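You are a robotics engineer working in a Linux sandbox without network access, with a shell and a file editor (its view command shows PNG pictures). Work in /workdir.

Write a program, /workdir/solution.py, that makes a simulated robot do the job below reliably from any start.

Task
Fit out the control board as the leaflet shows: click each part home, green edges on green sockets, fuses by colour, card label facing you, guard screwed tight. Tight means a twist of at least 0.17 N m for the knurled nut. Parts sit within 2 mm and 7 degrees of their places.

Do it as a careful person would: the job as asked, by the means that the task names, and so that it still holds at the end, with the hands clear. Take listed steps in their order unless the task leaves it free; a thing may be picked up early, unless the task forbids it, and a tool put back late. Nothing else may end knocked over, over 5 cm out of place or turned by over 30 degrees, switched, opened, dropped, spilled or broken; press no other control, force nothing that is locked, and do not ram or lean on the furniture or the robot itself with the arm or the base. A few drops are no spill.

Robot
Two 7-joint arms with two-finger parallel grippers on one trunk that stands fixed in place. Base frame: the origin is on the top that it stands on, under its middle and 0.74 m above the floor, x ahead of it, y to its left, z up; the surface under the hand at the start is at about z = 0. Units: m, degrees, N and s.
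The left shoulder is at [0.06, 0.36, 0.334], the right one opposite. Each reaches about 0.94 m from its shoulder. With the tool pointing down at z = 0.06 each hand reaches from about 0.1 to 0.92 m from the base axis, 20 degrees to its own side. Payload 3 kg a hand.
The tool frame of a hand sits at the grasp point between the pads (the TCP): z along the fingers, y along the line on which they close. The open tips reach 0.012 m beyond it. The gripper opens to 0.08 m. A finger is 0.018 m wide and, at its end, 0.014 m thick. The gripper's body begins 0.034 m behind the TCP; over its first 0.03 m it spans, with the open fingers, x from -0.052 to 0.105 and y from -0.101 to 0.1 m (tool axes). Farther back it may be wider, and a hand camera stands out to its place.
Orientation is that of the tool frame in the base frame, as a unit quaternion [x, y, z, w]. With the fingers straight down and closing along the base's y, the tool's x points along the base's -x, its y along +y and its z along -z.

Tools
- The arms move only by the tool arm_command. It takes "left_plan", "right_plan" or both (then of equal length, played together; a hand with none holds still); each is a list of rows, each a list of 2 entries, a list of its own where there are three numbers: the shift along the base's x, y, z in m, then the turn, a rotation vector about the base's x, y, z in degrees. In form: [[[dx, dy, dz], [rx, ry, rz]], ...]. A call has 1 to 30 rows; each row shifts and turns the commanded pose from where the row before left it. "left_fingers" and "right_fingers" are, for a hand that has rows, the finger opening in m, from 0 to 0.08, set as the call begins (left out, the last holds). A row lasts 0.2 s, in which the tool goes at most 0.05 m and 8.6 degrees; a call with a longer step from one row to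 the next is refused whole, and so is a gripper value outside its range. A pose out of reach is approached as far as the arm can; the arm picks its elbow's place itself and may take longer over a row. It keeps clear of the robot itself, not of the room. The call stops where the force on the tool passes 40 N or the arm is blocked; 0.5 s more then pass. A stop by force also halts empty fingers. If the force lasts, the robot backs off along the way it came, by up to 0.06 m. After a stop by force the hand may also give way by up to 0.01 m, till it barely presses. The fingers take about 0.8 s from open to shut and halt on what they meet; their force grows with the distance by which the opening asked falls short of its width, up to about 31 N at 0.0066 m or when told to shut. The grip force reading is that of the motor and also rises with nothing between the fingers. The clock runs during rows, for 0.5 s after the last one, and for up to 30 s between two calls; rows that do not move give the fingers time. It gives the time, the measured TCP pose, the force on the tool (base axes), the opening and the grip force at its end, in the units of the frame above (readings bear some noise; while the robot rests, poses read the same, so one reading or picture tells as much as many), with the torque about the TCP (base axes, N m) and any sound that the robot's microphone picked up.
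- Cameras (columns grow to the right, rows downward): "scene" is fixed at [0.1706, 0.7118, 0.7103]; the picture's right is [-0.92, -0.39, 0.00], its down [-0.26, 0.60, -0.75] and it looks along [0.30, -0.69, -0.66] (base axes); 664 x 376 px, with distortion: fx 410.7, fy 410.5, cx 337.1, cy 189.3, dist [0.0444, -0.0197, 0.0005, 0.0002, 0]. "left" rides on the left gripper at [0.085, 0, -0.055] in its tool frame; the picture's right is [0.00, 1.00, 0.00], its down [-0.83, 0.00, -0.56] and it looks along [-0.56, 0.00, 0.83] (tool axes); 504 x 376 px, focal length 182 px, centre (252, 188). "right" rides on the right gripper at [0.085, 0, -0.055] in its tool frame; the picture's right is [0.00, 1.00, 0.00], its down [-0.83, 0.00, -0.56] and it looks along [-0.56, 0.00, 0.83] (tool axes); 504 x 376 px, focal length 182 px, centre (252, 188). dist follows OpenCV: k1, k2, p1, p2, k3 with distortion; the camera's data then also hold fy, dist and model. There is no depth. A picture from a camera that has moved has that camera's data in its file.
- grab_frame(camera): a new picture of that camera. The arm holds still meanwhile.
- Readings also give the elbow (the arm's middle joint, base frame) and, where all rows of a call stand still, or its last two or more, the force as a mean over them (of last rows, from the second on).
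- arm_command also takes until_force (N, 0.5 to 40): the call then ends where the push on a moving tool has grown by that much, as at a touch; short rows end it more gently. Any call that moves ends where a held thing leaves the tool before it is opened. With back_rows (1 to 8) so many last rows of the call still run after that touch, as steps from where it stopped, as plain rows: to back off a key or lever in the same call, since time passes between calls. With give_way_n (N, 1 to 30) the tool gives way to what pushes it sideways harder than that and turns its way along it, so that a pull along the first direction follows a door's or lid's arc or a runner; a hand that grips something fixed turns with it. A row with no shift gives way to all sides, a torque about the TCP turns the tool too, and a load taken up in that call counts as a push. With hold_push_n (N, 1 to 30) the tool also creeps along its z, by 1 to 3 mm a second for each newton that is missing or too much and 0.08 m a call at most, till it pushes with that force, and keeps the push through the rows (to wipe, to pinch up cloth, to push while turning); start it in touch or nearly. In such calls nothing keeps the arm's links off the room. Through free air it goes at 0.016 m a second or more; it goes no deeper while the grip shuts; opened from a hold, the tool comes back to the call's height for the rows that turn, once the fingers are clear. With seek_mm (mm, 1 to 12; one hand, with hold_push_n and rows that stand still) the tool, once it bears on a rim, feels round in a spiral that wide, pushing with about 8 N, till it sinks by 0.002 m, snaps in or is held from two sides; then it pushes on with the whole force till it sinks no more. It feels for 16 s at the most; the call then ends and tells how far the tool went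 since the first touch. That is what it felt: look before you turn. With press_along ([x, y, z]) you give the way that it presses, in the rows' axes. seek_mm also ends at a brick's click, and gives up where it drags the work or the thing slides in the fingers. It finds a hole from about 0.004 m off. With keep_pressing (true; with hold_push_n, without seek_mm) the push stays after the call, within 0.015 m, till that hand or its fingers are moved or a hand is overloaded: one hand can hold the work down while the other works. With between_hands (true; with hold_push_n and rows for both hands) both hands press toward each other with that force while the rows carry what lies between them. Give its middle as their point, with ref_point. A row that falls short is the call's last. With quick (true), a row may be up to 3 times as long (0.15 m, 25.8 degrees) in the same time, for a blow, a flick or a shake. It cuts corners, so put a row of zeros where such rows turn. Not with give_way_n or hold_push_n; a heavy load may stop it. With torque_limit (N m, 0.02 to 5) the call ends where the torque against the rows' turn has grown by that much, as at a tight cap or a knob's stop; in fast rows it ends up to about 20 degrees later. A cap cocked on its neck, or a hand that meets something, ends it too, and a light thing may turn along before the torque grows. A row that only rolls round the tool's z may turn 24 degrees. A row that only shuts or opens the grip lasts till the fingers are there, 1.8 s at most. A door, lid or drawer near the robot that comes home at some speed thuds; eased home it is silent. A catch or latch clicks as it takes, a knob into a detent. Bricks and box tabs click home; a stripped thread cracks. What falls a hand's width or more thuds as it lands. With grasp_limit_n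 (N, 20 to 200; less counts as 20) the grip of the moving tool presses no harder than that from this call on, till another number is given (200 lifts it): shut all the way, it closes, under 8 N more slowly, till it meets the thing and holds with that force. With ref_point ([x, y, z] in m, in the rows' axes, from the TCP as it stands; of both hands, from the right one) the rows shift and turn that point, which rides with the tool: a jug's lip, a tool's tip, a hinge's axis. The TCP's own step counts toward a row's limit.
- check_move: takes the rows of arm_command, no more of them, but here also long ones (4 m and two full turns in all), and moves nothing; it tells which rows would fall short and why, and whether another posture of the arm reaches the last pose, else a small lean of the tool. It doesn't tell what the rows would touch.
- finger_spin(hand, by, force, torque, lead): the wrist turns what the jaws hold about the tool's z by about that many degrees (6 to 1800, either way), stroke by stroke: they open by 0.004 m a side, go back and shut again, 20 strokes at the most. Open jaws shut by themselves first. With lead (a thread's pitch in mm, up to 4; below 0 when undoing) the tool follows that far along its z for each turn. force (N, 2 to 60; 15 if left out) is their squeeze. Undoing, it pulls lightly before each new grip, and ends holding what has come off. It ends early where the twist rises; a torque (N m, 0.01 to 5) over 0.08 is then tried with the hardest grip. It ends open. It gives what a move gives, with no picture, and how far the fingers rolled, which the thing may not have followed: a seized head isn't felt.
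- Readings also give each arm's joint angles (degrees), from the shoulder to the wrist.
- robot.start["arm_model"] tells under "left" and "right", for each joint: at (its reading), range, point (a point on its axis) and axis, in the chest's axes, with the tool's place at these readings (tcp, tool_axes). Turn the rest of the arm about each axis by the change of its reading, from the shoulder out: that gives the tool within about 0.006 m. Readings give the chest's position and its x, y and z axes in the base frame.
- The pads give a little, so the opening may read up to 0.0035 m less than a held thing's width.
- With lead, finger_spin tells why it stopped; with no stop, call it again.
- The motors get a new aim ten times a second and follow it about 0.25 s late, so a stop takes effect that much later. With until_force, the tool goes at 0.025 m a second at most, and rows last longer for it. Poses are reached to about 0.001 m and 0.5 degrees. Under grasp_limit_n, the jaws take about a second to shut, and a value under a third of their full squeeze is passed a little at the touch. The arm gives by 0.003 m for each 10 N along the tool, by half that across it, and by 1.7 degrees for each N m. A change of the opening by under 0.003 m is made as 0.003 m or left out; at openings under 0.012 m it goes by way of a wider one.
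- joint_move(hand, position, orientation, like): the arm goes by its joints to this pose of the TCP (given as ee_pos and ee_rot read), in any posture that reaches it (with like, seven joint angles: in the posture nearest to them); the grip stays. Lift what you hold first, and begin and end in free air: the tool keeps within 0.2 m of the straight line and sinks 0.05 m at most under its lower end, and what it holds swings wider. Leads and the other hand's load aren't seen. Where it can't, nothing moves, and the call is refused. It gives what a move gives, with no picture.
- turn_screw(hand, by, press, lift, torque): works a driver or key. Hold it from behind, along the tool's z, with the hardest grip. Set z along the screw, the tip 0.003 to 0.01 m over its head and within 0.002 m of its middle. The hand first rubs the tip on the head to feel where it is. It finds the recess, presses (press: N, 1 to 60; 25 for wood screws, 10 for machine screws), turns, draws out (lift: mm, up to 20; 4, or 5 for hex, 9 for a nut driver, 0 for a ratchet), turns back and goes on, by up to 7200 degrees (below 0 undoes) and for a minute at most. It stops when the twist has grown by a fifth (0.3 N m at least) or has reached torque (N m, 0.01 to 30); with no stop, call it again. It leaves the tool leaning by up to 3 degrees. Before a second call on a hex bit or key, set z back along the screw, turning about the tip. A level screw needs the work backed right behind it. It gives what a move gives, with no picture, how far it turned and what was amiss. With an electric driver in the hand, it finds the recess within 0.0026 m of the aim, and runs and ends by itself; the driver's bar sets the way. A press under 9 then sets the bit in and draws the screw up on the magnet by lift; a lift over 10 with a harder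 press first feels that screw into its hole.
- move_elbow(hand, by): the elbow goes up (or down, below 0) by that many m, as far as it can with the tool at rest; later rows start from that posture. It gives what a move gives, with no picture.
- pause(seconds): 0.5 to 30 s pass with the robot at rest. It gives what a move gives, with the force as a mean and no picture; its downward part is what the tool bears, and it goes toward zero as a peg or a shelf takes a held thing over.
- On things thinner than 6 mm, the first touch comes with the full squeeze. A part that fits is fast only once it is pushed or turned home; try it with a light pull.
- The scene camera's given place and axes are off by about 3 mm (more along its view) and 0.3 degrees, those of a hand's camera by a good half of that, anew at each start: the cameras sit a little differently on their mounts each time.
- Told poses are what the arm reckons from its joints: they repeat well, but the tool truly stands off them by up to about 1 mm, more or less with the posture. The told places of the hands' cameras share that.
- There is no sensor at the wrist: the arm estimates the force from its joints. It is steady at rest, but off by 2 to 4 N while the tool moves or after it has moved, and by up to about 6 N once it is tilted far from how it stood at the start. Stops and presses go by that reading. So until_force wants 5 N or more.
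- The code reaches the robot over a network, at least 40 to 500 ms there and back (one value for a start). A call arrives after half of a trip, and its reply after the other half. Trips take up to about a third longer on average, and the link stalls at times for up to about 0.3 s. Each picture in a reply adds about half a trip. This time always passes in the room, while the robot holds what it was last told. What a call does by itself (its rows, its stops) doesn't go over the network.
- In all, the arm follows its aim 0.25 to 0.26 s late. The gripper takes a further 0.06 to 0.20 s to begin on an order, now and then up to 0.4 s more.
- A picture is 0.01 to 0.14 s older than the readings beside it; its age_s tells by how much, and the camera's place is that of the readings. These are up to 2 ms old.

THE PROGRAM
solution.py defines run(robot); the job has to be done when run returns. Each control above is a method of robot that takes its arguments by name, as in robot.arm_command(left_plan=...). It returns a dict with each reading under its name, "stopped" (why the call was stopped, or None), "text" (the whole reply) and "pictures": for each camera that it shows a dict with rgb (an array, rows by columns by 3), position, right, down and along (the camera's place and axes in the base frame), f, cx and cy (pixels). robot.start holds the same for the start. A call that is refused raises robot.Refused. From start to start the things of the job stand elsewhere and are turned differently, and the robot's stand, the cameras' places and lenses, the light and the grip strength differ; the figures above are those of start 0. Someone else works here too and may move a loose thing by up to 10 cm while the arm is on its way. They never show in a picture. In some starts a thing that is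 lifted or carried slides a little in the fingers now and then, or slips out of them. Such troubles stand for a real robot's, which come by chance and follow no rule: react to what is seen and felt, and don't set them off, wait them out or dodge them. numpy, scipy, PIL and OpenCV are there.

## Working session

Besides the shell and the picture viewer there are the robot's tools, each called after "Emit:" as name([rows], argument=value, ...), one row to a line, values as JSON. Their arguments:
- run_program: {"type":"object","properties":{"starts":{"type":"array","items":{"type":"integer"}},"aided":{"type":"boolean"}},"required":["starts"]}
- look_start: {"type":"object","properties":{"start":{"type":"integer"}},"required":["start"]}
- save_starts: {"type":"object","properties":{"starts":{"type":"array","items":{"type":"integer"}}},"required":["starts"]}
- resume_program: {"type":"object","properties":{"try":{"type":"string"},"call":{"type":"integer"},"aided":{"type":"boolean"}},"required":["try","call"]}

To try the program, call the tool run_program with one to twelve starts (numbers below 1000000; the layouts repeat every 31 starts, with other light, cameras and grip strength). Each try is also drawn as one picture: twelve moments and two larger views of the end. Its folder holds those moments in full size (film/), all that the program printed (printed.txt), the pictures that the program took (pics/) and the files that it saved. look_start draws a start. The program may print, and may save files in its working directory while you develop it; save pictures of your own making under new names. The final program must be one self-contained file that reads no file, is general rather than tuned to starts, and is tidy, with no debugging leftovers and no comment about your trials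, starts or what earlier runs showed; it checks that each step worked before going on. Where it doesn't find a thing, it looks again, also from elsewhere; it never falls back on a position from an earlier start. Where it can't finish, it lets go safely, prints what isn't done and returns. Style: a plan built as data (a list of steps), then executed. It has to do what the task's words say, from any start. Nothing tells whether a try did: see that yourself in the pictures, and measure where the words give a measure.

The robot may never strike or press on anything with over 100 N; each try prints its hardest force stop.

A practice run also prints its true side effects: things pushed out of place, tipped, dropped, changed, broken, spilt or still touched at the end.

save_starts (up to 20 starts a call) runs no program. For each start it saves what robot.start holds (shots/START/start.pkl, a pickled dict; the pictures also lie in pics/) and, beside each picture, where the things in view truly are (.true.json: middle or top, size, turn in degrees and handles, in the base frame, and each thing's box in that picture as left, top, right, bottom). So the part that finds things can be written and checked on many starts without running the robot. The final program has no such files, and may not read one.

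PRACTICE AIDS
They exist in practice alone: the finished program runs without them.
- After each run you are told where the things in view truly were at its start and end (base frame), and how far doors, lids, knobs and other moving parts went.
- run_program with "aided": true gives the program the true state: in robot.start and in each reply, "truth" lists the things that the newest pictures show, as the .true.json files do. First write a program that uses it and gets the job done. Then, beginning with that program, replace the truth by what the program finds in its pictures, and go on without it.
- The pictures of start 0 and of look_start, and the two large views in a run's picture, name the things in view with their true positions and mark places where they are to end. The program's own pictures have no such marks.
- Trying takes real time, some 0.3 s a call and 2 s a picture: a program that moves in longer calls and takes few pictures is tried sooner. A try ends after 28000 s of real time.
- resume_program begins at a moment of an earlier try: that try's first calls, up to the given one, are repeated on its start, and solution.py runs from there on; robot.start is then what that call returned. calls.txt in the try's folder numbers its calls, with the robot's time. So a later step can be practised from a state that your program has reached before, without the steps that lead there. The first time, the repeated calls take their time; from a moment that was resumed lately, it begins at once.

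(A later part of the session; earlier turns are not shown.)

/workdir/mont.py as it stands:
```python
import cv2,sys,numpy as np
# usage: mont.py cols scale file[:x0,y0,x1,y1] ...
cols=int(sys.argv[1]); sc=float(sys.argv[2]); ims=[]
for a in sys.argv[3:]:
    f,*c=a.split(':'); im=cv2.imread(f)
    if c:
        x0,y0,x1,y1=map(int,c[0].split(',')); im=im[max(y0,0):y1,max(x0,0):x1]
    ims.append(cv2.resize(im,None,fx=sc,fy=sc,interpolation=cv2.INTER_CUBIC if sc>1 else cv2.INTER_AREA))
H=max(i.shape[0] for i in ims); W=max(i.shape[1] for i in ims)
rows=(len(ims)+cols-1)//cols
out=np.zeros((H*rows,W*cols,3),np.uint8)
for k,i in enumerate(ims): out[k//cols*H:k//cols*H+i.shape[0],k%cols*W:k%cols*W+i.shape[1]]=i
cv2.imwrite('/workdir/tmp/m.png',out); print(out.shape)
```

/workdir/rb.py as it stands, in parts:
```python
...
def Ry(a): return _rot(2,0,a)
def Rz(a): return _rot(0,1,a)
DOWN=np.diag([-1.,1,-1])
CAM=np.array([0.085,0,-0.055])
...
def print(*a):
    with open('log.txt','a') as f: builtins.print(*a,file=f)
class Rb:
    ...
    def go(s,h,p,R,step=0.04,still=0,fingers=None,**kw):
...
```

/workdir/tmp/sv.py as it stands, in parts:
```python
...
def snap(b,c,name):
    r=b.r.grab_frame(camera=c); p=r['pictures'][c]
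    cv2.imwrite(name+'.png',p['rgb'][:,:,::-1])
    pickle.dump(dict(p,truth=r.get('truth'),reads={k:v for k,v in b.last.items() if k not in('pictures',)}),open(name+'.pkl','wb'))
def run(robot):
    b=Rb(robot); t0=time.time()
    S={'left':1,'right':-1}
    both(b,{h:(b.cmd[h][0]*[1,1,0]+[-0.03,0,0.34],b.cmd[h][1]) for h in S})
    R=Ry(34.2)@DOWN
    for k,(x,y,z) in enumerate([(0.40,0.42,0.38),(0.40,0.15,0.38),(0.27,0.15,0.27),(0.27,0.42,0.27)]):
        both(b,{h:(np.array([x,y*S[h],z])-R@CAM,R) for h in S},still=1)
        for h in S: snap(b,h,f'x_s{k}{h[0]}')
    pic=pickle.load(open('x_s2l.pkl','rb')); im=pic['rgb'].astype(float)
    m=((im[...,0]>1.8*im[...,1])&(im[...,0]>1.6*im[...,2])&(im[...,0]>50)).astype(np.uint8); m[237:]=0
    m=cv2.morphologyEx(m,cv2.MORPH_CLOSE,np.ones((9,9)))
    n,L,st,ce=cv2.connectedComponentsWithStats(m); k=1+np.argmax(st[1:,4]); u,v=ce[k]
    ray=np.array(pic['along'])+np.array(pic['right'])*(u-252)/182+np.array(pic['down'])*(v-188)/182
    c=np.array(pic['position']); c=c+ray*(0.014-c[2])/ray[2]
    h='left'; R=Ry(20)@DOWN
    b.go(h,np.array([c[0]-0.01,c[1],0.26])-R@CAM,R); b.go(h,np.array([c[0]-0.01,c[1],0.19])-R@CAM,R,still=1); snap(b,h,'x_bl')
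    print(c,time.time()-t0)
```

Emit:
run_program(starts=[0,1,3,4], aided=true)

```text
start 0: the program ran to its end; ended at 16 s after 16 calls; force stops 0; side effects: none; picture: runs/017_start0/film.png
truly, at the start (base frame, m): driver guard middle [0.534, -0.148, 0.005], turned 5.0 degrees; stepper driver middle [0.401, 0.289, 0.008], turned -91.0 degrees; stepper driver middle [0.383, 0.353, 0.008], turned 113.0 degrees; stepper driver middle [0.43, 0.171, 0.008], turned 175.0 degrees; stepper driver middle [0.236, 0.237, 0.008], turned -89.0 degrees; stepper driver middle [0.323, 0.319, 0.008], turned 119.0 degrees; fuse middle [0.355, -0.09, 0.002], turned -111.0 degrees; fuse middle [0.307, -0.068, 0.002], turned -103.0 degrees; wireless module middle [0.442, 0.042, 0.007], turned 81.0 degrees; knurled nut middle [0.344, -0.144, 0.007], turned -158.0 degrees; knurled nut middle [0.417, -0.061, 0.007], turned 137.0 degrees; leaflet middle [0.607, 0.19, 0.133], turned -99.0 degrees; slot rack middle [0.237, -0.12, 0.009], turned -80.0 degrees
truly, at the end (base frame, m): driver guard middle [0.534, -0.148, 0.005], turned 5.0 degrees; stepper driver middle [0.401, 0.289, 0.008], turned -91.0 degrees; stepper driver middle [0.383, 0.353, 0.008], turned 113.0 degrees; stepper driver middle [0.43, 0.171, 0.008], turned 175.0 degrees; stepper driver middle [0.236, 0.237, 0.008], turned -89.0 degrees; stepper driver middle [0.323, 0.319, 0.008], turned 119.0 degrees; fuse middle [0.355, -0.09, 0.002], turned -111.0 degrees; fuse middle [0.307, -0.068, 0.002], turned -103.0 degrees; wireless module middle [0.442, 0.042, 0.007], turned 81.0 degrees; memory card middle [0.246, -0.169, 0.021], turned -80.0 degrees; knurled nut middle [0.344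, -0.144, 0.007], turned -158.0 degrees; knurled nut middle [0.417, -0.061, 0.007], turned 137.0 degrees; slot rack middle [0.237, -0.12, 0.009], turned -80.0 degrees; leaflet middle [0.607, 0.19, 0.133], turned -99.0 degrees; cross brace middle [0.35, -0.755, 0.005], turned -82.0 degrees; ring gear middle [0.185, -0.8, 0.008], turned -90.0 degrees

start 1: the program ran to its end; ended at 14 s after 16 calls; force stops 0; side effects: none; picture: runs/017_start1/film.png
truly, at the start (base frame, m): driver guard middle [0.407, -0.123, 0.005], turned -94.0 degrees; stepper driver middle [0.452, 0.225, 0.008], turned -50.0 degrees; stepper driver middle [0.206, 0.207, 0.008], turned 50.0 degrees; stepper driver middle [0.4, 0.266, 0.008], turned 110.0 degrees; stepper driver middle [0.32, 0.337, 0.008], turned 134.0 degrees; stepper driver middle [0.18, 0.119, 0.008], turned -61.0 degrees; fuse middle [0.247, -0.049, 0.002], turned 7.0 degrees; fuse middle [0.311, -0.134, 0.002], turned -124.0 degrees; wireless module middle [0.161, 0.255, 0.007], turned 9.0 degrees; memory card middle [0.127, -0.063, 0.021], turned -92.0 degrees; knurled nut middle [0.433, 0.11, 0.007], turned -69.0 degrees; knurled nut middle [0.179, 0.072, 0.007], turned 102.0 degrees; leaflet middle [0.595, 0.066, 0.133], turned -87.0 degrees
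truly, at the end (base frame, m): driver guard middle [0.407, -0.123, 0.005], turned -94.0 degrees; stepper driver middle [0.452, 0.225, 0.008], turned -50.0 degrees; stepper driver middle [0.206, 0.207, 0.008], turned 50.0 degrees; stepper driver middle [0.4, 0.266, 0.008], turned 110.0 degrees; stepper driver middle [0.32, 0.337, 0.008], turned 134.0 degrees; stepper driver middle [0.18, 0.119, 0.008], turned -61.0 degrees; fuse middle [0.247, -0.049, 0.002], turned 7.0 degrees; fuse middle [0.311, -0.134, 0.002], turned -124.0 degrees; wireless module middle [0.161, 0.255, 0.007], turned 9.0 degrees; memory card middle [0.127, -0.063, 0.021], turned -92.0 degrees; knurled nut middle [0.433, 0.11, 0.007], turned -69.0 degrees; knurled nut middle [0.179, 0.072, 0.007], turned 102.0 degrees; leaflet middle [0.595, 0.066, 0.133], turned -87.0 degrees; slot rack middle [0.128, -0.013, 0.009], turned -92.0 degrees; cross brace middle [0.35, -0.705, 0.005], turned -82.0 degrees; ring gear middle [0.185, -0.75, 0.008], turned -90.0 degrees

start 3: the program ran to its end; ended at 16 s after 16 calls; force stops 0; side effects: none; picture: runs/017_start3/film.png
truly, at the start (base frame, m): driver guard middle [0.361, -0.188, 0.005], turned -92.0 degrees; stepper driver middle [0.153, 0.245, 0.008], turned -171.0 degrees; stepper driver middle [0.326, 0.292, 0.008], turned 125.0 degrees; stepper driver middle [0.262, 0.272, 0.008], turned 98.0 degrees; stepper driver middle [0.217, 0.072, 0.008], turned 180.0 degrees; stepper driver middle [0.443, -0.082, 0.008], turned -120.0 degrees; fuse middle [0.292, -0.213, 0.002], turned 150.0 degrees; fuse middle [0.151, 0.025, 0.002], turned -131.0 degrees; wireless module middle [0.183, 0.157, 0.007], turned -81.0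 degrees; memory card middle [0.231, -0.263, 0.021], turned -91.0 degrees; knurled nut middle [0.458, 0.082, 0.007], turned 129.0 degrees; knurled nut middle [0.236, -0.102, 0.007], turned 94.0 degrees; leaflet middle [0.629, -0.02, 0.133], turned -85.0 degrees; slot rack middle [0.232, -0.213, 0.009], turned -91.0 degrees
truly, at the end (base frame, m): driver guard middle [0.361, -0.188, 0.005], turned -92.0 degrees; stepper driver middle [0.153, 0.245, 0.008], turned -171.0 degrees; stepper driver middle [0.326, 0.292, 0.008], turned 125.0 degrees; stepper driver middle [0.262, 0.272, 0.008], turned 98.0 degrees; stepper driver middle [0.217, 0.072, 0.008], turned 180.0 degrees; stepper driver middle [0.443, -0.082, 0.008], turned -120.0 degrees; fuse middle [0.292, -0.213, 0.002], turned 150.0 degrees; fuse middle [0.151, 0.025, 0.002], turned -131.0 degrees; wireless module middle [0.183, 0.157, 0.007], turned -81.0 degrees; memory card middle [0.231, -0.263, 0.021], turned -91.0 degrees; knurled nut middle [0.458, 0.082, 0.007], turned 129.0 degrees; knurled nut middle [0.236, -0.102, 0.007], turned 94.0 degrees; leaflet middle [0.629, -0.02, 0.133], turned -85.0 degrees; slot rack middle [0.232, -0.213, 0.009], turned -91.0 degrees; cross brace middle [0.35, -0.805, 0.005], turned -82.0 degrees

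start 4: the program ran to its end; ended at 19 s after 16 calls; force stops 0; side effects: none; picture: runs/017_start4/film.png
truly, at the start (base frame, m): driver guard middle [0.334, -0.113, 0.005], turned -102.0 degrees; stepper driver middle [0.205, 0.29, 0.008], turned -175.0 degrees; stepper driver middle [0.36, 0.291, 0.008], turned -37.0 degrees; fuse middle [0.098, -0.074, 0.007], turned 97.0 degrees; fuse middle [0.223, -0.072, 0.002], turned 7.0 degrees; wireless module middle [0.255, 0.368, 0.007], turned 33.0 degrees; memory card middle [0.077, -0.152, 0.021], turned -101.0 degrees; knurled nut middle [0.37, 0.123, 0.007], turned 177.0 degrees; leaflet middle [0.526, 0.19, 0.133], turned -90.0 degrees
truly, at the end (base frame, m): driver guard middle [0.334, -0.113, 0.005], turned -102.0 degrees; stepper driver middle [0.091, 0.207, 0.008], turned -164.0 degrees; stepper driver middle [0.205, 0.29, 0.008], turned -175.0 degrees; stepper driver middle [0.36, 0.291, 0.008], turned -37.0 degrees; stepper driver middle [0.173, 0.237, 0.008], turned 149.0 degrees; stepper driver middle [0.096, 0.058, 0.008], turned 65.0 degrees; fuse middle [0.098, -0.074, 0.007], turned 97.0 degrees; fuse middle [0.223, -0.072, 0.002], turned 7.0 degrees; wireless module middle [0.255, 0.368, 0.007], turned 33.0 degrees; memory card middle [0.077, -0.152, 0.021], turned -101.0 degrees; knurled nut middle [0.071, 0.115, 0.007], turned -1.0 degrees; knurled nut middle [0.37, 0.123, 0.007], turned 177.0 degrees; slot rack middle [0.087, -0.103, 0.009], turned -101.0 degrees; leaflet middle [0.526, 0.19, 0.133], turned -90.0 degrees; cross brace middle [0.25, -0.755, 0.005], turned -82.0 degrees
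```

```bash
cd /workdir; cat runs/017_start*/log.txt; r=runs/017_start4; python mont.py 3 1.1 $r/x_s0l.png $r/x_s1l.png $r/x_s1r.png $r/x_s0r.png $r/x_s3l.png $r/x_s2l.png $r/x_s2r.png $r/x_s3r.png $r/x_bl.png
```

```text
go left [0.3568 0.0792 0.1792] err [ 0.1 -0.8 -0.3] 0.18  t 14.6 [18.7, -0.8, 20.4, 142.6, 15.4, 54.9, 28.2] F [-0.1, -0.7, -0.3] op 0.08 0.0 []
go left [0.3568 0.0792 0.1092] err [ 0.6 -0.4 -0.3] 0.14  t 15.8 [19.1, 9.5, 20.2, 143.7, 13.3, 43.7, 28.4] F [-0.9, -2.2, -1.0] op 0.08 0.0 []
[0.3057 0.0792 0.014 ] 16.50182580947876
go left [0.3578 0.1298 0.1792] err [-0.6  0.  -0.2] 0.17  t 12.7 [16.4, -5.5, 17.3, 147.8, 15.1, 55.4, 22.7] F [-2.2, -0.9, -0.6] op 0.0801 0.1 []
go left [0.3578 0.1298 0.1092] err [ 0.2 -0.5 -0.1] 0.17  t 14.0 [16.5, 5.5, 17.5, 148.9, 13.7, 43.5, 22.7] F [-1.5, -1.0, -0.2] op 0.0801 0.0 []
[0.3067 0.1298 0.014 ] 16.421618461608887
go left [0.3562 0.0302 0.1792] err [-0.1 -0.9  0.3] 0.43  t 14.5 [27.1, 4.1, 16.5, 136.6, 15.4, 55.5, 33.1] F [0.7, -0.1, 0.1] op 0.08 0.0 []
go left [0.3562 0.0302 0.1092] err [ 0.8 -0.4  0.6] 0.31  t 15.8 [27.5, 13.4, 16.3, 137.7, 14.4, 45.1, 32.2] F [0.1, 0.8, 1.5] op 0.08 0.0 []
[0.3051 0.0302 0.014 ] 17.11298942565918
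go left [0.2515 0.0688 0.1792] err [0.5 0.1 0.5] 0.22  t 17.2 [27.2, -12.7, 24.1, 155.1, 25.9, 52.9, 31.6] F [0.2, 1.6, -0.7] op 0.08 0.1 []
go left [0.2515 0.0688 0.1092] err [0.4 0.1 0.1] 0.19  t 18.7 [27.0, 0.3, 25.2, 156.3, 25.6, 38.7, 30.0] F [0.3, 1.3, 1.1] op 0.08 0.1 []
[0.2005 0.0688 0.014 ] 21.40509819984436
(1242, 1662, 3)
```

View /workdir/tmp/m.png

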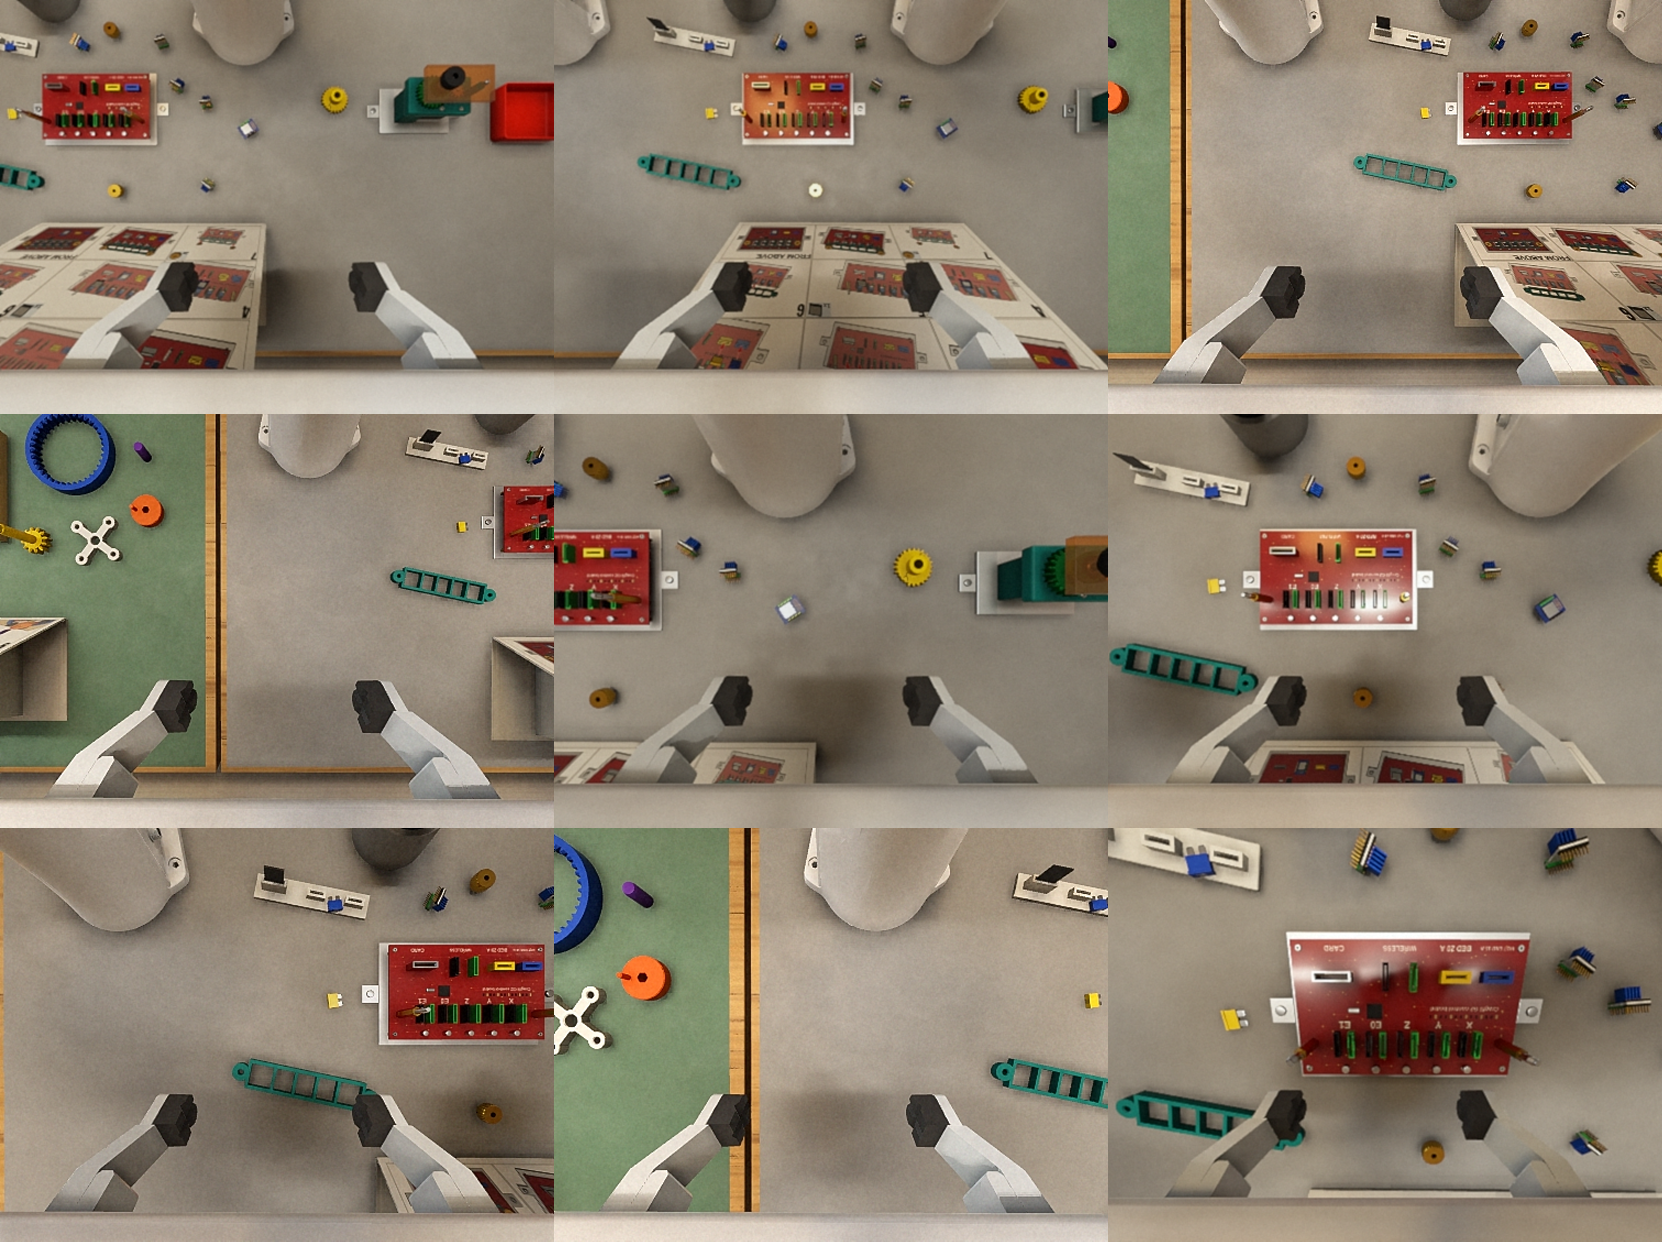

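```bash
cd /workdir; python - <<'EOF'
s=open('tmp/sv.py').read()
s=s.replace("    print(c,time.time()-t0)","""    for k,y in enumerate((80,-60)):
        R=Rz(y)@Ry(15)@DOWN
        b.go(h,np.array([c[0],c[1],0.21])+Rz(y)@[-0.02,0,0]-R@CAM,R,still=1); snap(b,h,f'x_b{k}l')
    print(c,time.time()-t0)""")
open('tmp/sv.py','w').write(s)
EOF
cat rb.py tmp/sv.py > solution.py
```

```text
(no output)
```

Emit:
run_program(starts=[2,5,6,7,8,9,10,11,12,13,14,15], aided=true)

```text
start 2: the program ran to its end; ended at 23 s after 20 calls; force stops 0; side effects: none; picture: runs/018_start2/film.png
truly, at the start (base frame, m): driver guard middle [0.509, -0.313, 0.005], turned -173.0 degrees; stepper driver middle [0.248, 0.232, 0.008], turned -112.0 degrees; stepper driver middle [0.13, -0.122, 0.008], turned -101.0 degrees; stepper driver middle [0.238, 0.29, 0.008], turned 33.0 degrees; stepper driver middle [0.458, 0.268, 0.008], turned 16.0 degrees; stepper driver middle [0.149, 0.214, 0.008], turned -139.0 degrees; fuse middle [0.368, -0.259, 0.002], turned -117.0 degrees; fuse middle [0.323, -0.207, 0.002], turned 125.0 degrees; wireless module middle [0.427, 0.214, 0.007], turned 22.0 degrees; memory card middle [0.276, -0.321, 0.021], turned -89.0 degrees; knurled nut middle [0.05, -0.167, 0.007], turned -49.0 degrees; knurled nut middle [0.226, -0.175, 0.007], turned 178.0 degrees; leaflet middle [0.639, 0.06, 0.133], turned -99.0 degrees; slot rack middle [0.276, -0.271, 0.009], turned -89.0 degrees
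truly, at the end (base frame, m): driver guard middle [0.509, -0.313, 0.005], turned -173.0 degrees; stepper driver middle [0.248, 0.232, 0.008], turned -112.0 degrees; stepper driver middle [0.13, -0.122, 0.008], turned -101.0 degrees; stepper driver middle [0.238, 0.29, 0.008], turned 33.0 degrees; stepper driver middle [0.458, 0.268, 0.008], turned 16.0 degrees; stepper driver middle [0.149, 0.214, 0.008], turned -139.0 degrees; fuse middle [0.368, -0.259, 0.002], turned -117.0 degrees; fuse middle [0.323, -0.207, 0.002], turned 125.0 degrees; wireless module middle [0.427, 0.214, 0.007], turned 22.0 degrees; memory card middle [0.276, -0.321, 0.021], turned -89.0 degrees; knurled nut middle [0.05, -0.167, 0.007], turned -49.0 degrees; knurled nut middle [0.226, -0.175, 0.007], turned 178.0 degrees; slot rack middle [0.276, -0.271, 0.009], turned -89.0 degrees; leaflet middle [0.639, 0.06, 0.133], turned -99.0 degrees

start 5: the program ran to its end; ended at 23 s after 20 calls; force stops 0; side effects: none; picture: runs/018_start5/film.png
truly, at the start (base frame, m): driver guard middle [0.334, -0.412, 0.005], turned 172.0 degrees; stepper driver middle [0.2, 0.274, 0.008], turned -22.0 degrees; stepper driver middle [0.052, 0.081, 0.008], turned -120.0 degrees; stepper driver middle [0.206, 0.004, 0.008], turned 125.0 degrees; stepper driver middle [0.2, 0.114, 0.008], turned -108.0 degrees; stepper driver middle [0.166, -0.058, 0.008], turned -134.0 degrees; fuse middle [0.238, -0.179, 0.002], turned 102.0 degrees; fuse middle [0.317, -0.145, 0.003], turned -10.0 degrees; wireless module middle [0.137, 0.243, 0.007], turned 69.0 degrees; memory card middle [0.152, -0.241, 0.021], turned -100.0 degrees; knurled nut middle [0.303, -0.265, 0.007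], turned -55.0 degrees; knurled nut middle [0.423, -0.122, 0.007], turned -165.0 degrees; leaflet middle [0.581, -0.028, 0.133], turned -92.0 degrees
truly, at the end (base frame, m): driver guard middle [0.334, -0.412, 0.005], turned 172.0 degrees; stepper driver middle [0.2, 0.274, 0.008], turned -22.0 degrees; stepper driver middle [0.052, 0.081, 0.008], turned -120.0 degrees; stepper driver middle [0.206, 0.004, 0.008], turned 125.0 degrees; stepper driver middle [0.2, 0.114, 0.008], turned -108.0 degrees; stepper driver middle [0.166, -0.058, 0.008], turned -134.0 degrees; fuse middle [0.238, -0.179, 0.002], turned 102.0 degrees; fuse middle [0.317, -0.145, 0.003], turned -10.0 degrees; wireless module middle [0.137, 0.243, 0.007], turned 69.0 degrees; memory card middle [0.152, -0.241, 0.021], turned -100.0 degrees; knurled nut middle [0.303, -0.265, 0.007], turned -55.0 degrees; knurled nut middle [0.423, -0.122, 0.007], turned -165.0 degrees; leaflet middle [0.581, -0.028, 0.133], turned -92.0 degrees; slot rack middle [0.161, -0.192, 0.009], turned -100.0 degrees

start 6: the program ran to its end; ended at 20 s after 20 calls; force stops 0; side effects: none; picture: runs/018_start6/film.png
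truly, at the start (base frame, m): stepper driver middle [0.368, 0.432, 0.008], turned 96.0 degrees; stepper driver middle [0.238, 0.498, 0.008], turned -55.0 degrees; stepper driver middle [0.304, -0.001, 0.008], turned -148.0 degrees; stepper driver middle [0.42, 0.448, 0.008], turned -74.0 degrees; stepper driver middle [0.195, 0.201, 0.008], turned 140.0 degrees; fuse middle [0.434, 0.052, 0.002], turned -16.0 degrees; fuse middle [0.366, 0.034, 0.002], turned -82.0 degrees; wireless module middle [0.393, 0.325, 0.007], turned 75.0 degrees; memory card middle [0.133, 0.019, 0.021], turned -116.0 degrees; knurled nut middle [0.42, 0.256, 0.007], turned 126.0 degrees; leaflet middle [0.601, 0.2, 0.133], turned -88.0 degrees
truly, at the end (base frame, m): driver guard middle [0.323, -0.165, 0.005], turned -15.0 degrees; stepper driver middle [0.368, 0.432, 0.008], turned 96.0 degrees; stepper driver middle [0.238, 0.498, 0.008], turned -55.0 degrees; stepper driver middle [0.304, -0.001, 0.008], turned -148.0 degrees; stepper driver middle [0.195, 0.201, 0.008], turned 140.0 degrees; fuse middle [0.434, 0.052, 0.002], turned -16.0 degrees; fuse middle [0.366, 0.034, 0.002], turned -82.0 degrees; wireless module middle [0.393, 0.325, 0.007], turned 75.0 degrees; memory card middle [0.133, 0.019, 0.021], turned -116.0 degrees; knurled nut middle [0.42, 0.256, 0.007], turned 126.0 degrees; knurled nut middle [0.334, -0.083, 0.007], turned 69.0 degrees; slot rack middle [0.155, 0.064, 0.009], turned -116.0 degrees; leaflet middle [0.601, 0.2, 0.133], turned -88.0 degrees; cross brace middle [0.35, -0.655, 0.005], turned -82.0 degrees; ring gear middle [0.185, -0.7, 0.008], turned -90.0 degrees; sun gear middle [0.35, -0.765, 0.034], turned -80.0 degrees

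start 7: the program ran to its end; ended at 23 s after 20 calls; force stops 0; side effects: none; picture: runs/018_start7/film.png
truly, at the start (base frame, m): driver guard middle [0.391, -0.214, 0.005], turned 102.0 degrees; stepper driver middle [0.112, 0.073, 0.008], turned -83.0 degrees; stepper driver middle [0.146, 0.133, 0.008], turned -71.0 degrees; stepper driver middle [0.378, 0.17, 0.008], turned 118.0 degrees; stepper driver middle [0.328, 0.347, 0.008], turned -126.0 degrees; stepper driver middle [0.211, 0.454, 0.008], turned 149.0 degrees; fuse middle [0.144, 0.0, 0.002], turned 66.0 degrees; fuse middle [0.314, -0.043, 0.002], turned 163.0 degrees; wireless module middle [0.403, 0.4, 0.007], turned -40.0 degrees; memory card middle [0.231, -0.185, 0.021], turned -86.0 degrees; knurled nut middle [0.113, 0.234, 0.007], turned -114.0 degrees; knurled nut middle [0.414, 0.227, 0.007], turned 13.0 degrees; leaflet middle [0.56, 0.101, 0.133], turned -90.0 degrees
truly, at the end (base frame, m): driver guard middle [0.391, -0.214, 0.005], turned 102.0 degrees; stepper driver middle [0.112, 0.073, 0.008], turned -83.0 degrees; stepper driver middle [0.146, 0.133, 0.008], turned -71.0 degrees; stepper driver middle [0.378, 0.17, 0.008], turned 118.0 degrees; stepper driver middle [0.328, 0.347, 0.008], turned -126.0 degrees; stepper driver middle [0.211, 0.454, 0.008], turned 149.0 degrees; fuse middle [0.144, 0.0, 0.002], turned 66.0 degrees; fuse middle [0.314, -0.043, 0.002], turned 163.0 degrees; wireless module middle [0.403, 0.4, 0.007], turned -40.0 degrees; memory card middle [0.231, -0.185, 0.021], turned -86.0 degrees; knurled nut middle [0.113, 0.234, 0.007], turned -114.0 degrees; knurled nut middle [0.414, 0.227, 0.007], turned 13.0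 degrees; leaflet middle [0.56, 0.101, 0.133], turned -90.0 degrees; slot rack middle [0.227, -0.135, 0.009], turned -86.0 degrees; cross brace middle [0.3, -0.705, 0.005], turned -82.0 degrees; ring gear middle [0.135, -0.75, 0.008], turned -90.0 degrees

start 8: the program ran to its end; ended at 20 s after 20 calls; force stops 0; side effects: none; picture: runs/018_start8/film.png
truly, at the start (base frame, m): driver guard middle [0.388, -0.133, 0.005], turned -80.0 degrees; stepper driver middle [0.438, 0.277, 0.008], turned -25.0 degrees; stepper driver middle [0.449, 0.113, 0.008], turned -8.0 degrees; stepper driver middle [0.166, 0.26, 0.008], turned 109.0 degrees; stepper driver middle [0.275, 0.278, 0.008], turned 18.0 degrees; stepper driver middle [0.191, 0.147, 0.008], turned 122.0 degrees; fuse middle [0.205, -0.023, 0.002], turned 133.0 degrees; fuse middle [0.134, 0.014, 0.002], turned 79.0 degrees; wireless module middle [0.197, 0.069, 0.007], turned -150.0 degrees; memory card middle [0.262, -0.244, 0.021], turned -80.0 degrees; knurled nut middle [0.125, 0.171, 0.007], turned 123.0 degrees; knurled nut middle [0.482, 0.054, 0.007], turned -55.0 degrees; leaflet middle [0.635, 0.095, 0.133], turned -87.0 degrees; slot rack middle [0.253, -0.194, 0.009], turned -80.0 degrees
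truly, at the end (base frame, m): driver guard middle [0.388, -0.133, 0.005], turned -80.0 degrees; stepper driver middle [0.438, 0.277, 0.008], turned -25.0 degrees; stepper driver middle [0.449, 0.113, 0.008], turned -8.0 degrees; stepper driver middle [0.166, 0.26, 0.008], turned 109.0 degrees; stepper driver middle [0.275, 0.278, 0.008], turned 18.0 degrees; stepper driver middle [0.191, 0.147, 0.008], turned 122.0 degrees; fuse middle [0.205, -0.023, 0.002], turned 133.0 degrees; fuse middle [0.134, 0.014, 0.002], turned 79.0 degrees; wireless module middle [0.197, 0.069, 0.007], turned -150.0 degrees; memory card middle [0.262, -0.244, 0.021], turned -80.0 degrees; knurled nut middle [0.125, 0.171, 0.007], turned 123.0 degrees; knurled nut middle [0.482, 0.054, 0.007], turned -55.0 degrees; slot rack middle [0.253, -0.194, 0.009], turned -80.0 degrees; leaflet middle [0.635, 0.095, 0.133], turned -87.0 degrees; cross brace middle [0.35, -0.755, 0.005], turned -82.0 degrees; ring gear middle [0.185, -0.8, 0.008], turned -90.0 degrees

start 9: the program ran to its end; ended at 28 s after 20 calls; force stops 0; side effects: none; picture: runs/018_start9/film.png
truly, at the start (base frame, m): driver guard middle [0.369, -0.15, 0.005], turned -79.0 degrees; stepper driver middle [0.46, 0.122, 0.008], turned -17.0 degrees; stepper driver middle [0.187, 0.165, 0.008], turned -146.0 degrees; stepper driver middle [0.451, 0.017, 0.008], turned 105.0 degrees; stepper driver middle [0.319, 0.408, 0.008], turned 125.0 degrees; stepper driver middle [0.174, 0.239, 0.008], turned -86.0 degrees; fuse middle [0.17, -0.14, 0.002], turned -17.0 degrees; fuse middle [0.181, 0.064, 0.002], turned -2.0 degrees; wireless module middle [0.489, 0.304, 0.007], turned 180.0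 degrees; memory card middle [0.224, -0.187, 0.021], turned -99.0 degrees; knurled nut middle [0.194, -0.002, 0.007], turned 59.0 degrees; knurled nut middle [0.092, -0.002, 0.007], turned -164.0 degrees; leaflet middle [0.626, 0.091, 0.133], turned -87.0 degrees; slot rack middle [0.232, -0.138, 0.009], turned -99.0 degrees
truly, at the end (base frame, m): driver guard middle [0.369, -0.15, 0.005], turned -79.0 degrees; stepper driver middle [0.46, 0.122, 0.008], turned -17.0 degrees; stepper driver middle [0.187, 0.165, 0.008], turned -146.0 degrees; stepper driver middle [0.451, 0.017, 0.008], turned 105.0 degrees; stepper driver middle [0.319, 0.408, 0.008], turned 125.0 degrees; stepper driver middle [0.174, 0.239, 0.008], turned -86.0 degrees; fuse middle [0.17, -0.14, 0.002], turned -17.0 degrees; fuse middle [0.181, 0.064, 0.002], turned -2.0 degrees; memory card middle [0.224, -0.187, 0.021], turned -99.0 degrees; knurled nut middle [0.194, -0.002, 0.007], turned 59.0 degrees; knurled nut middle [0.092, -0.002, 0.007], turned -164.0 degrees; slot rack middle [0.232, -0.138, 0.009], turned -99.0 degrees; leaflet middle [0.626, 0.091, 0.133], turned -87.0 degrees; cross brace middle [0.35, -0.755, 0.005], turned -82.0 degrees; ring gear middle [0.185, -0.8, 0.008], turned -90.0 degrees

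start 10: the program ran to its end; ended at 23 s after 20 calls; force stops 0; side effects: none; picture: runs/018_start10/film.png
truly, at the start (base frame, m): driver guard middle [0.425, -0.196, 0.005], turned 80.0 degrees; stepper driver middle [0.398, 0.143, 0.008], turned -75.0 degrees; stepper driver middle [0.249, 0.241, 0.008], turned 42.0 degrees; stepper driver middle [0.321, 0.33, 0.008], turned 98.0 degrees; stepper driver middle [0.448, 0.158, 0.008], turned 148.0 degrees; stepper driver middle [0.393, 0.253, 0.008], turned -99.0 degrees; fuse middle [0.213, -0.151, 0.002], turned 4.0 degrees; fuse middle [0.2, -0.002, 0.002], turned 96.0 degrees; memory card middle [0.336, -0.223, 0.021], turned -74.0 degrees; leaflet middle [0.633, 0.11, 0.133], turned -82.0 degrees; slot rack middle [0.322, -0.175, 0.009], turned -74.0 degrees
truly, at the end (base frame, m): driver guard middle [0.425, -0.196, 0.005], turned 80.0 degrees; stepper driver middle [0.398, 0.143, 0.008], turned -75.0 degrees; stepper driver middle [0.249, 0.241, 0.008], turned 42.0 degrees; stepper driver middle [0.321, 0.33, 0.008], turned 98.0 degrees; stepper driver middle [0.448, 0.158, 0.008], turned 148.0 degrees; stepper driver middle [0.393, 0.253, 0.008], turned -99.0 degrees; fuse middle [0.213, -0.151, 0.002], turned 4.0 degrees; fuse middle [0.2, -0.002, 0.002], turned 96.0 degrees; memory card middle [0.336, -0.223, 0.021], turned -74.0 degrees; knurled nut middle [0.173, 0.123, 0.007], turned 51.0 degrees; knurled nut middle [0.103, 0.018, 0.007], turned 133.0 degrees; slot rack middle [0.322, -0.175, 0.009], turned -74.0 degrees; leaflet middle [0.633, 0.11, 0.133], turned -82.0 degrees; cross brace middle [0.35, -0.755, 0.005], turned -82.0 degrees; ring gear middle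 [0.185, -0.8, 0.008], turned -90.0 degrees

start 11: the program ran to its end; ended at 27 s after 20 calls; force stops 0; side effects: none; picture: runs/018_start11/film.png
truly, at the start (base frame, m): driver guard middle [0.365, -0.231, 0.005], turned 89.0 degrees; stepper driver middle [0.309, 0.345, 0.008], turned -85.0 degrees; stepper driver middle [0.394, 0.033, 0.008], turned 122.0 degrees; stepper driver middle [0.399, 0.188, 0.008], turned 86.0 degrees; stepper driver middle [0.291, 0.218, 0.008], turned 103.0 degrees; fuse middle [0.356, -0.095, 0.002], turned -45.0 degrees; fuse middle [0.227, -0.156, 0.002], turned -76.0 degrees; wireless module middle [0.243, 0.358, 0.007], turned 63.0 degrees; knurled nut middle [0.369, -0.044, 0.007], turned 151.0 degrees; leaflet middle [0.573, 0.027, 0.133], turned -83.0 degrees
truly, at the end (base frame, m): driver guard middle [0.365, -0.231, 0.005], turned 89.0 degrees; stepper driver middle [0.309, 0.345, 0.008], turned -85.0 degrees; stepper driver middle [0.394, 0.033, 0.008], turned 122.0 degrees; stepper driver middle [0.399, 0.188, 0.008], turned 86.0 degrees; stepper driver middle [0.291, 0.218, 0.008], turned 103.0 degrees; stepper driver middle [0.079, 0.038, 0.008], turned -26.0 degrees; fuse middle [0.356, -0.095, 0.002], turned -45.0 degrees; fuse middle [0.227, -0.156, 0.002], turned -76.0 degrees; wireless module middle [0.243, 0.358, 0.007], turned 63.0 degrees; memory card middle [0.162, -0.222, 0.021], turned -75.0 degrees; knurled nut middle [0.369, -0.044, 0.007], turned 151.0 degrees; slot rack middle [0.149, -0.174, 0.009], turned -75.0 degrees; leaflet middle [0.573, 0.027, 0.133], turned -83.0 degrees; cross brace middle [0.3, -0.805, 0.005], turned -82.0 degrees

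start 12: the program ran to its end; ended at 25 s after 20 calls; force stops 0; side effects: none; picture: runs/018_start12/film.png
truly, at the start (base frame, m): driver guard middle [0.411, -0.235, 0.005], turned 127.0 degrees; stepper driver middle [0.163, 0.255, 0.008], turned 3.0 degrees; stepper driver middle [0.184, -0.027, 0.008], turned 132.0 degrees; stepper driver middle [0.397, 0.113, 0.008], turned 17.0 degrees; stepper driver middle [0.374, 0.406, 0.008], turned -32.0 degrees; stepper driver middle [0.183, 0.4, 0.008], turned 12.0 degrees; fuse middle [0.179, -0.191, 0.002], turned 132.0 degrees; fuse middle [0.305, -0.17, 0.002], turned -168.0 degrees; wireless module middle [0.348, 0.29, 0.007], turned 119.0 degrees; memory card middle [0.242, -0.176, 0.021], turned -87.0 degrees; knurled nut middle [0.374, -0.057, 0.007], turned -141.0 degrees; knurled nut middle [0.196, 0.064, 0.007], turned -78.0 degrees; leaflet middle [0.595, 0.124, 0.133], turned -72.0 degrees; slot rack middle [0.24, -0.126, 0.009], turned -87.0 degrees
truly, at the end (base frame, m): driver guard middle [0.411, -0.235, 0.005], turned 127.0 degrees; stepper driver middle [0.163, 0.255, 0.008], turned 3.0 degrees; stepper driver middle [0.184, -0.027, 0.008], turned 132.0 degrees; stepper driver middle [0.397, 0.113, 0.008], turned 17.0 degrees; stepper driver middle [0.183, 0.4, 0.008], turned 12.0 degrees; fuse middle [0.179, -0.191, 0.002], turned 132.0 degrees; fuse middle [0.305, -0.17, 0.002], turned -168.0 degrees; memory card middle [0.242, -0.176, 0.021], turned -87.0 degrees; knurled nut middle [0.374, -0.057, 0.007], turned -141.0 degrees; knurled nut middle [0.196, 0.064, 0.007], turned -78.0 degrees; slot rack middle [0.24, -0.126, 0.009], turned -87.0 degrees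; leaflet middle [0.595, 0.124, 0.133], turned -72.0 degrees; cross brace middle [0.35, -0.755, 0.005], turned -82.0 degrees; ring gear middle [0.185, -0.8, 0.008], turned -90.0 degrees

start 13: the program ran to its end; ended at 26 s after 20 calls; force stops 0; side effects: none; picture: runs/018_start13/film.png
truly, at the start (base frame, m): driver guard middle [0.387, -0.043, 0.005], turned -88.0 degrees; stepper driver middle [0.165, 0.302, 0.008], turned 152.0 degrees; stepper driver middle [0.372, 0.453, 0.008], turned -11.0 degrees; stepper driver middle [0.145, 0.242, 0.008], turned 4.0 degrees; stepper driver middle [0.439, 0.422, 0.008], turned -14.0 degrees; stepper driver middle [0.448, 0.275, 0.008], turned -23.0 degrees; fuse middle [0.116, 0.146, 0.002], turned 121.0 degrees; fuse middle [0.243, 0.039, 0.002], turned 9.0 degrees; wireless module middle [0.36, 0.372, 0.007], turned -44.0 degrees; memory card middle [0.205, -0.119, 0.021], turned -123.0 degrees; knurled nut middle [0.371, -0.188, 0.007], turned 81.0 degrees; knurled nut middle [0.262, -0.186, 0.007], turned -120.0 degrees; leaflet middle [0.603, 0.152, 0.133], turned -92.0 degrees
truly, at the end (base frame, m): driver guard middle [0.387, -0.043, 0.005], turned -88.0 degrees; stepper driver middle [0.165, 0.302, 0.008], turned 152.0 degrees; stepper driver middle [0.372, 0.453, 0.008], turned -11.0 degrees; stepper driver middle [0.145, 0.242, 0.008], turned 4.0 degrees; stepper driver middle [0.439, 0.422, 0.008], turned -14.0 degrees; stepper driver middle [0.448, 0.275, 0.008], turned -23.0 degrees; fuse middle [0.116, 0.146, 0.002], turned 121.0 degrees; fuse middle [0.243, 0.039, 0.002], turned 9.0 degrees; wireless module middle [0.36, 0.372, 0.007], turned -44.0 degrees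; memory card middle [0.205, -0.119, 0.021], turned -123.0 degrees; knurled nut middle [0.371, -0.188, 0.007], turned 81.0 degrees; knurled nut middle [0.262, -0.186, 0.007], turned -120.0 degrees; leaflet middle [0.603, 0.152, 0.133], turned -92.0 degrees; slot rack middle [0.233, -0.077, 0.009], turned -123.0 degrees; cross brace middle [0.35, -0.655, 0.005], turned -82.0 degrees; ring gear middle [0.185, -0.7, 0.008], turned -90.0 degrees

start 14: the program ran to its end; ended at 24 s after 20 calls; force stops 0; side effects: none; picture: runs/018_start14/film.png
truly, at the start (base frame, m): driver guard middle [0.457, -0.175, 0.005], turned -22.0 degrees; stepper driver middle [0.274, 0.32, 0.008], turned -88.0 degrees; stepper driver middle [0.151, 0.173, 0.008], turned -102.0 degrees; stepper driver middle [0.393, 0.305, 0.008], turned -20.0 degrees; fuse middle [0.264, -0.11, 0.002], turned -85.0 degrees; fuse middle [0.329, -0.055, 0.002], turned 3.0 degrees; wireless module middle [0.428, 0.437, 0.007], turned 4.0 degrees; memory card middle [0.262, -0.18, 0.021], turned -67.0 degrees; knurled nut middle [0.21, 0.111, 0.007], turned 91.0 degrees; knurled nut middle [0.118, 0.031, 0.007], turned -127.0 degrees; leaflet middle [0.546, 0.155, 0.133], turned -90.0 degrees
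truly, at the end (base frame, m): driver guard middle [0.457, -0.175, 0.005], turned -22.0 degrees; stepper driver middle [0.274, 0.32, 0.008], turned -88.0 degrees; stepper driver middle [0.151, 0.173, 0.008], turned -102.0 degrees; stepper driver middle [0.393, 0.305, 0.008], turned -20.0 degrees; fuse middle [0.264, -0.11, 0.002], turned -85.0 degrees; fuse middle [0.329, -0.055, 0.002], turned 3.0 degrees; wireless module middle [0.428, 0.437, 0.007], turned 4.0 degrees; memory card middle [0.262, -0.18, 0.021], turned -67.0 degrees; knurled nut middle [0.21, 0.111, 0.007], turned 91.0 degrees; knurled nut middle [0.118, 0.031, 0.007], turned -127.0 degrees; leaflet middle [0.546, 0.155, 0.133], turned -90.0 degrees; slot rack middle [0.242, -0.135, 0.009], turned -67.0 degrees; cross brace middle [0.35, -0.705, 0.005], turned -82.0 degrees; ring gear middle [0.185, -0.75, 0.008], turned -90.0 degrees

start 15: the program ran to its end; ended at 24 s after 20 calls; force stops 0; side effects: none; picture: runs/018_start15/film.png
truly, at the start (base frame, m): driver guard middle [0.397, -0.236, 0.005], turned -81.0 degrees; stepper driver middle [0.107, 0.211, 0.008], turned -116.0 degrees; stepper driver middle [0.143, -0.009, 0.008], turned 109.0 degrees; stepper driver middle [0.302, 0.305, 0.008], turned -29.0 degrees; stepper driver middle [0.215, 0.166, 0.008], turned 113.0 degrees; stepper driver middle [0.448, 0.021, 0.008], turned -138.0 degrees; fuse middle [0.112, -0.198, 0.002], turned -50.0 degrees; fuse middle [0.178, -0.175, 0.002], turned -27.0 degrees; wireless module middle [0.369, 0.131, 0.007], turned 116.0 degrees; memory card middle [0.226, -0.258, 0.021], turned -99.0 degrees; knurled nut middle [0.305, -0.292, 0.007], turned -106.0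 degrees; knurled nut middle [0.57, -0.177, 0.007], turned 38.0 degrees; leaflet middle [0.629, 0.081, 0.133], turned -88.0 degrees
truly, at the end (base frame, m): driver guard middle [0.397, -0.236, 0.005], turned -81.0 degrees; stepper driver middle [0.107, 0.211, 0.008], turned -116.0 degrees; stepper driver middle [0.143, -0.009, 0.008], turned 109.0 degrees; stepper driver middle [0.215, 0.166, 0.008], turned 113.0 degrees; stepper driver middle [0.448, 0.021, 0.008], turned -138.0 degrees; fuse middle [0.112, -0.198, 0.002], turned -50.0 degrees; fuse middle [0.178, -0.175, 0.002], turned -27.0 degrees; wireless module middle [0.369, 0.131, 0.007], turned 116.0 degrees; memory card middle [0.226, -0.258, 0.021], turned -99.0 degrees; knurled nut middle [0.305, -0.292, 0.007], turned -106.0 degrees; knurled nut middle [0.57, -0.177, 0.007], turned 38.0 degrees; slot rack middle [0.234, -0.209, 0.009], turned -99.0 degrees; leaflet middle [0.629, 0.081, 0.133], turned -88.0 degrees
```

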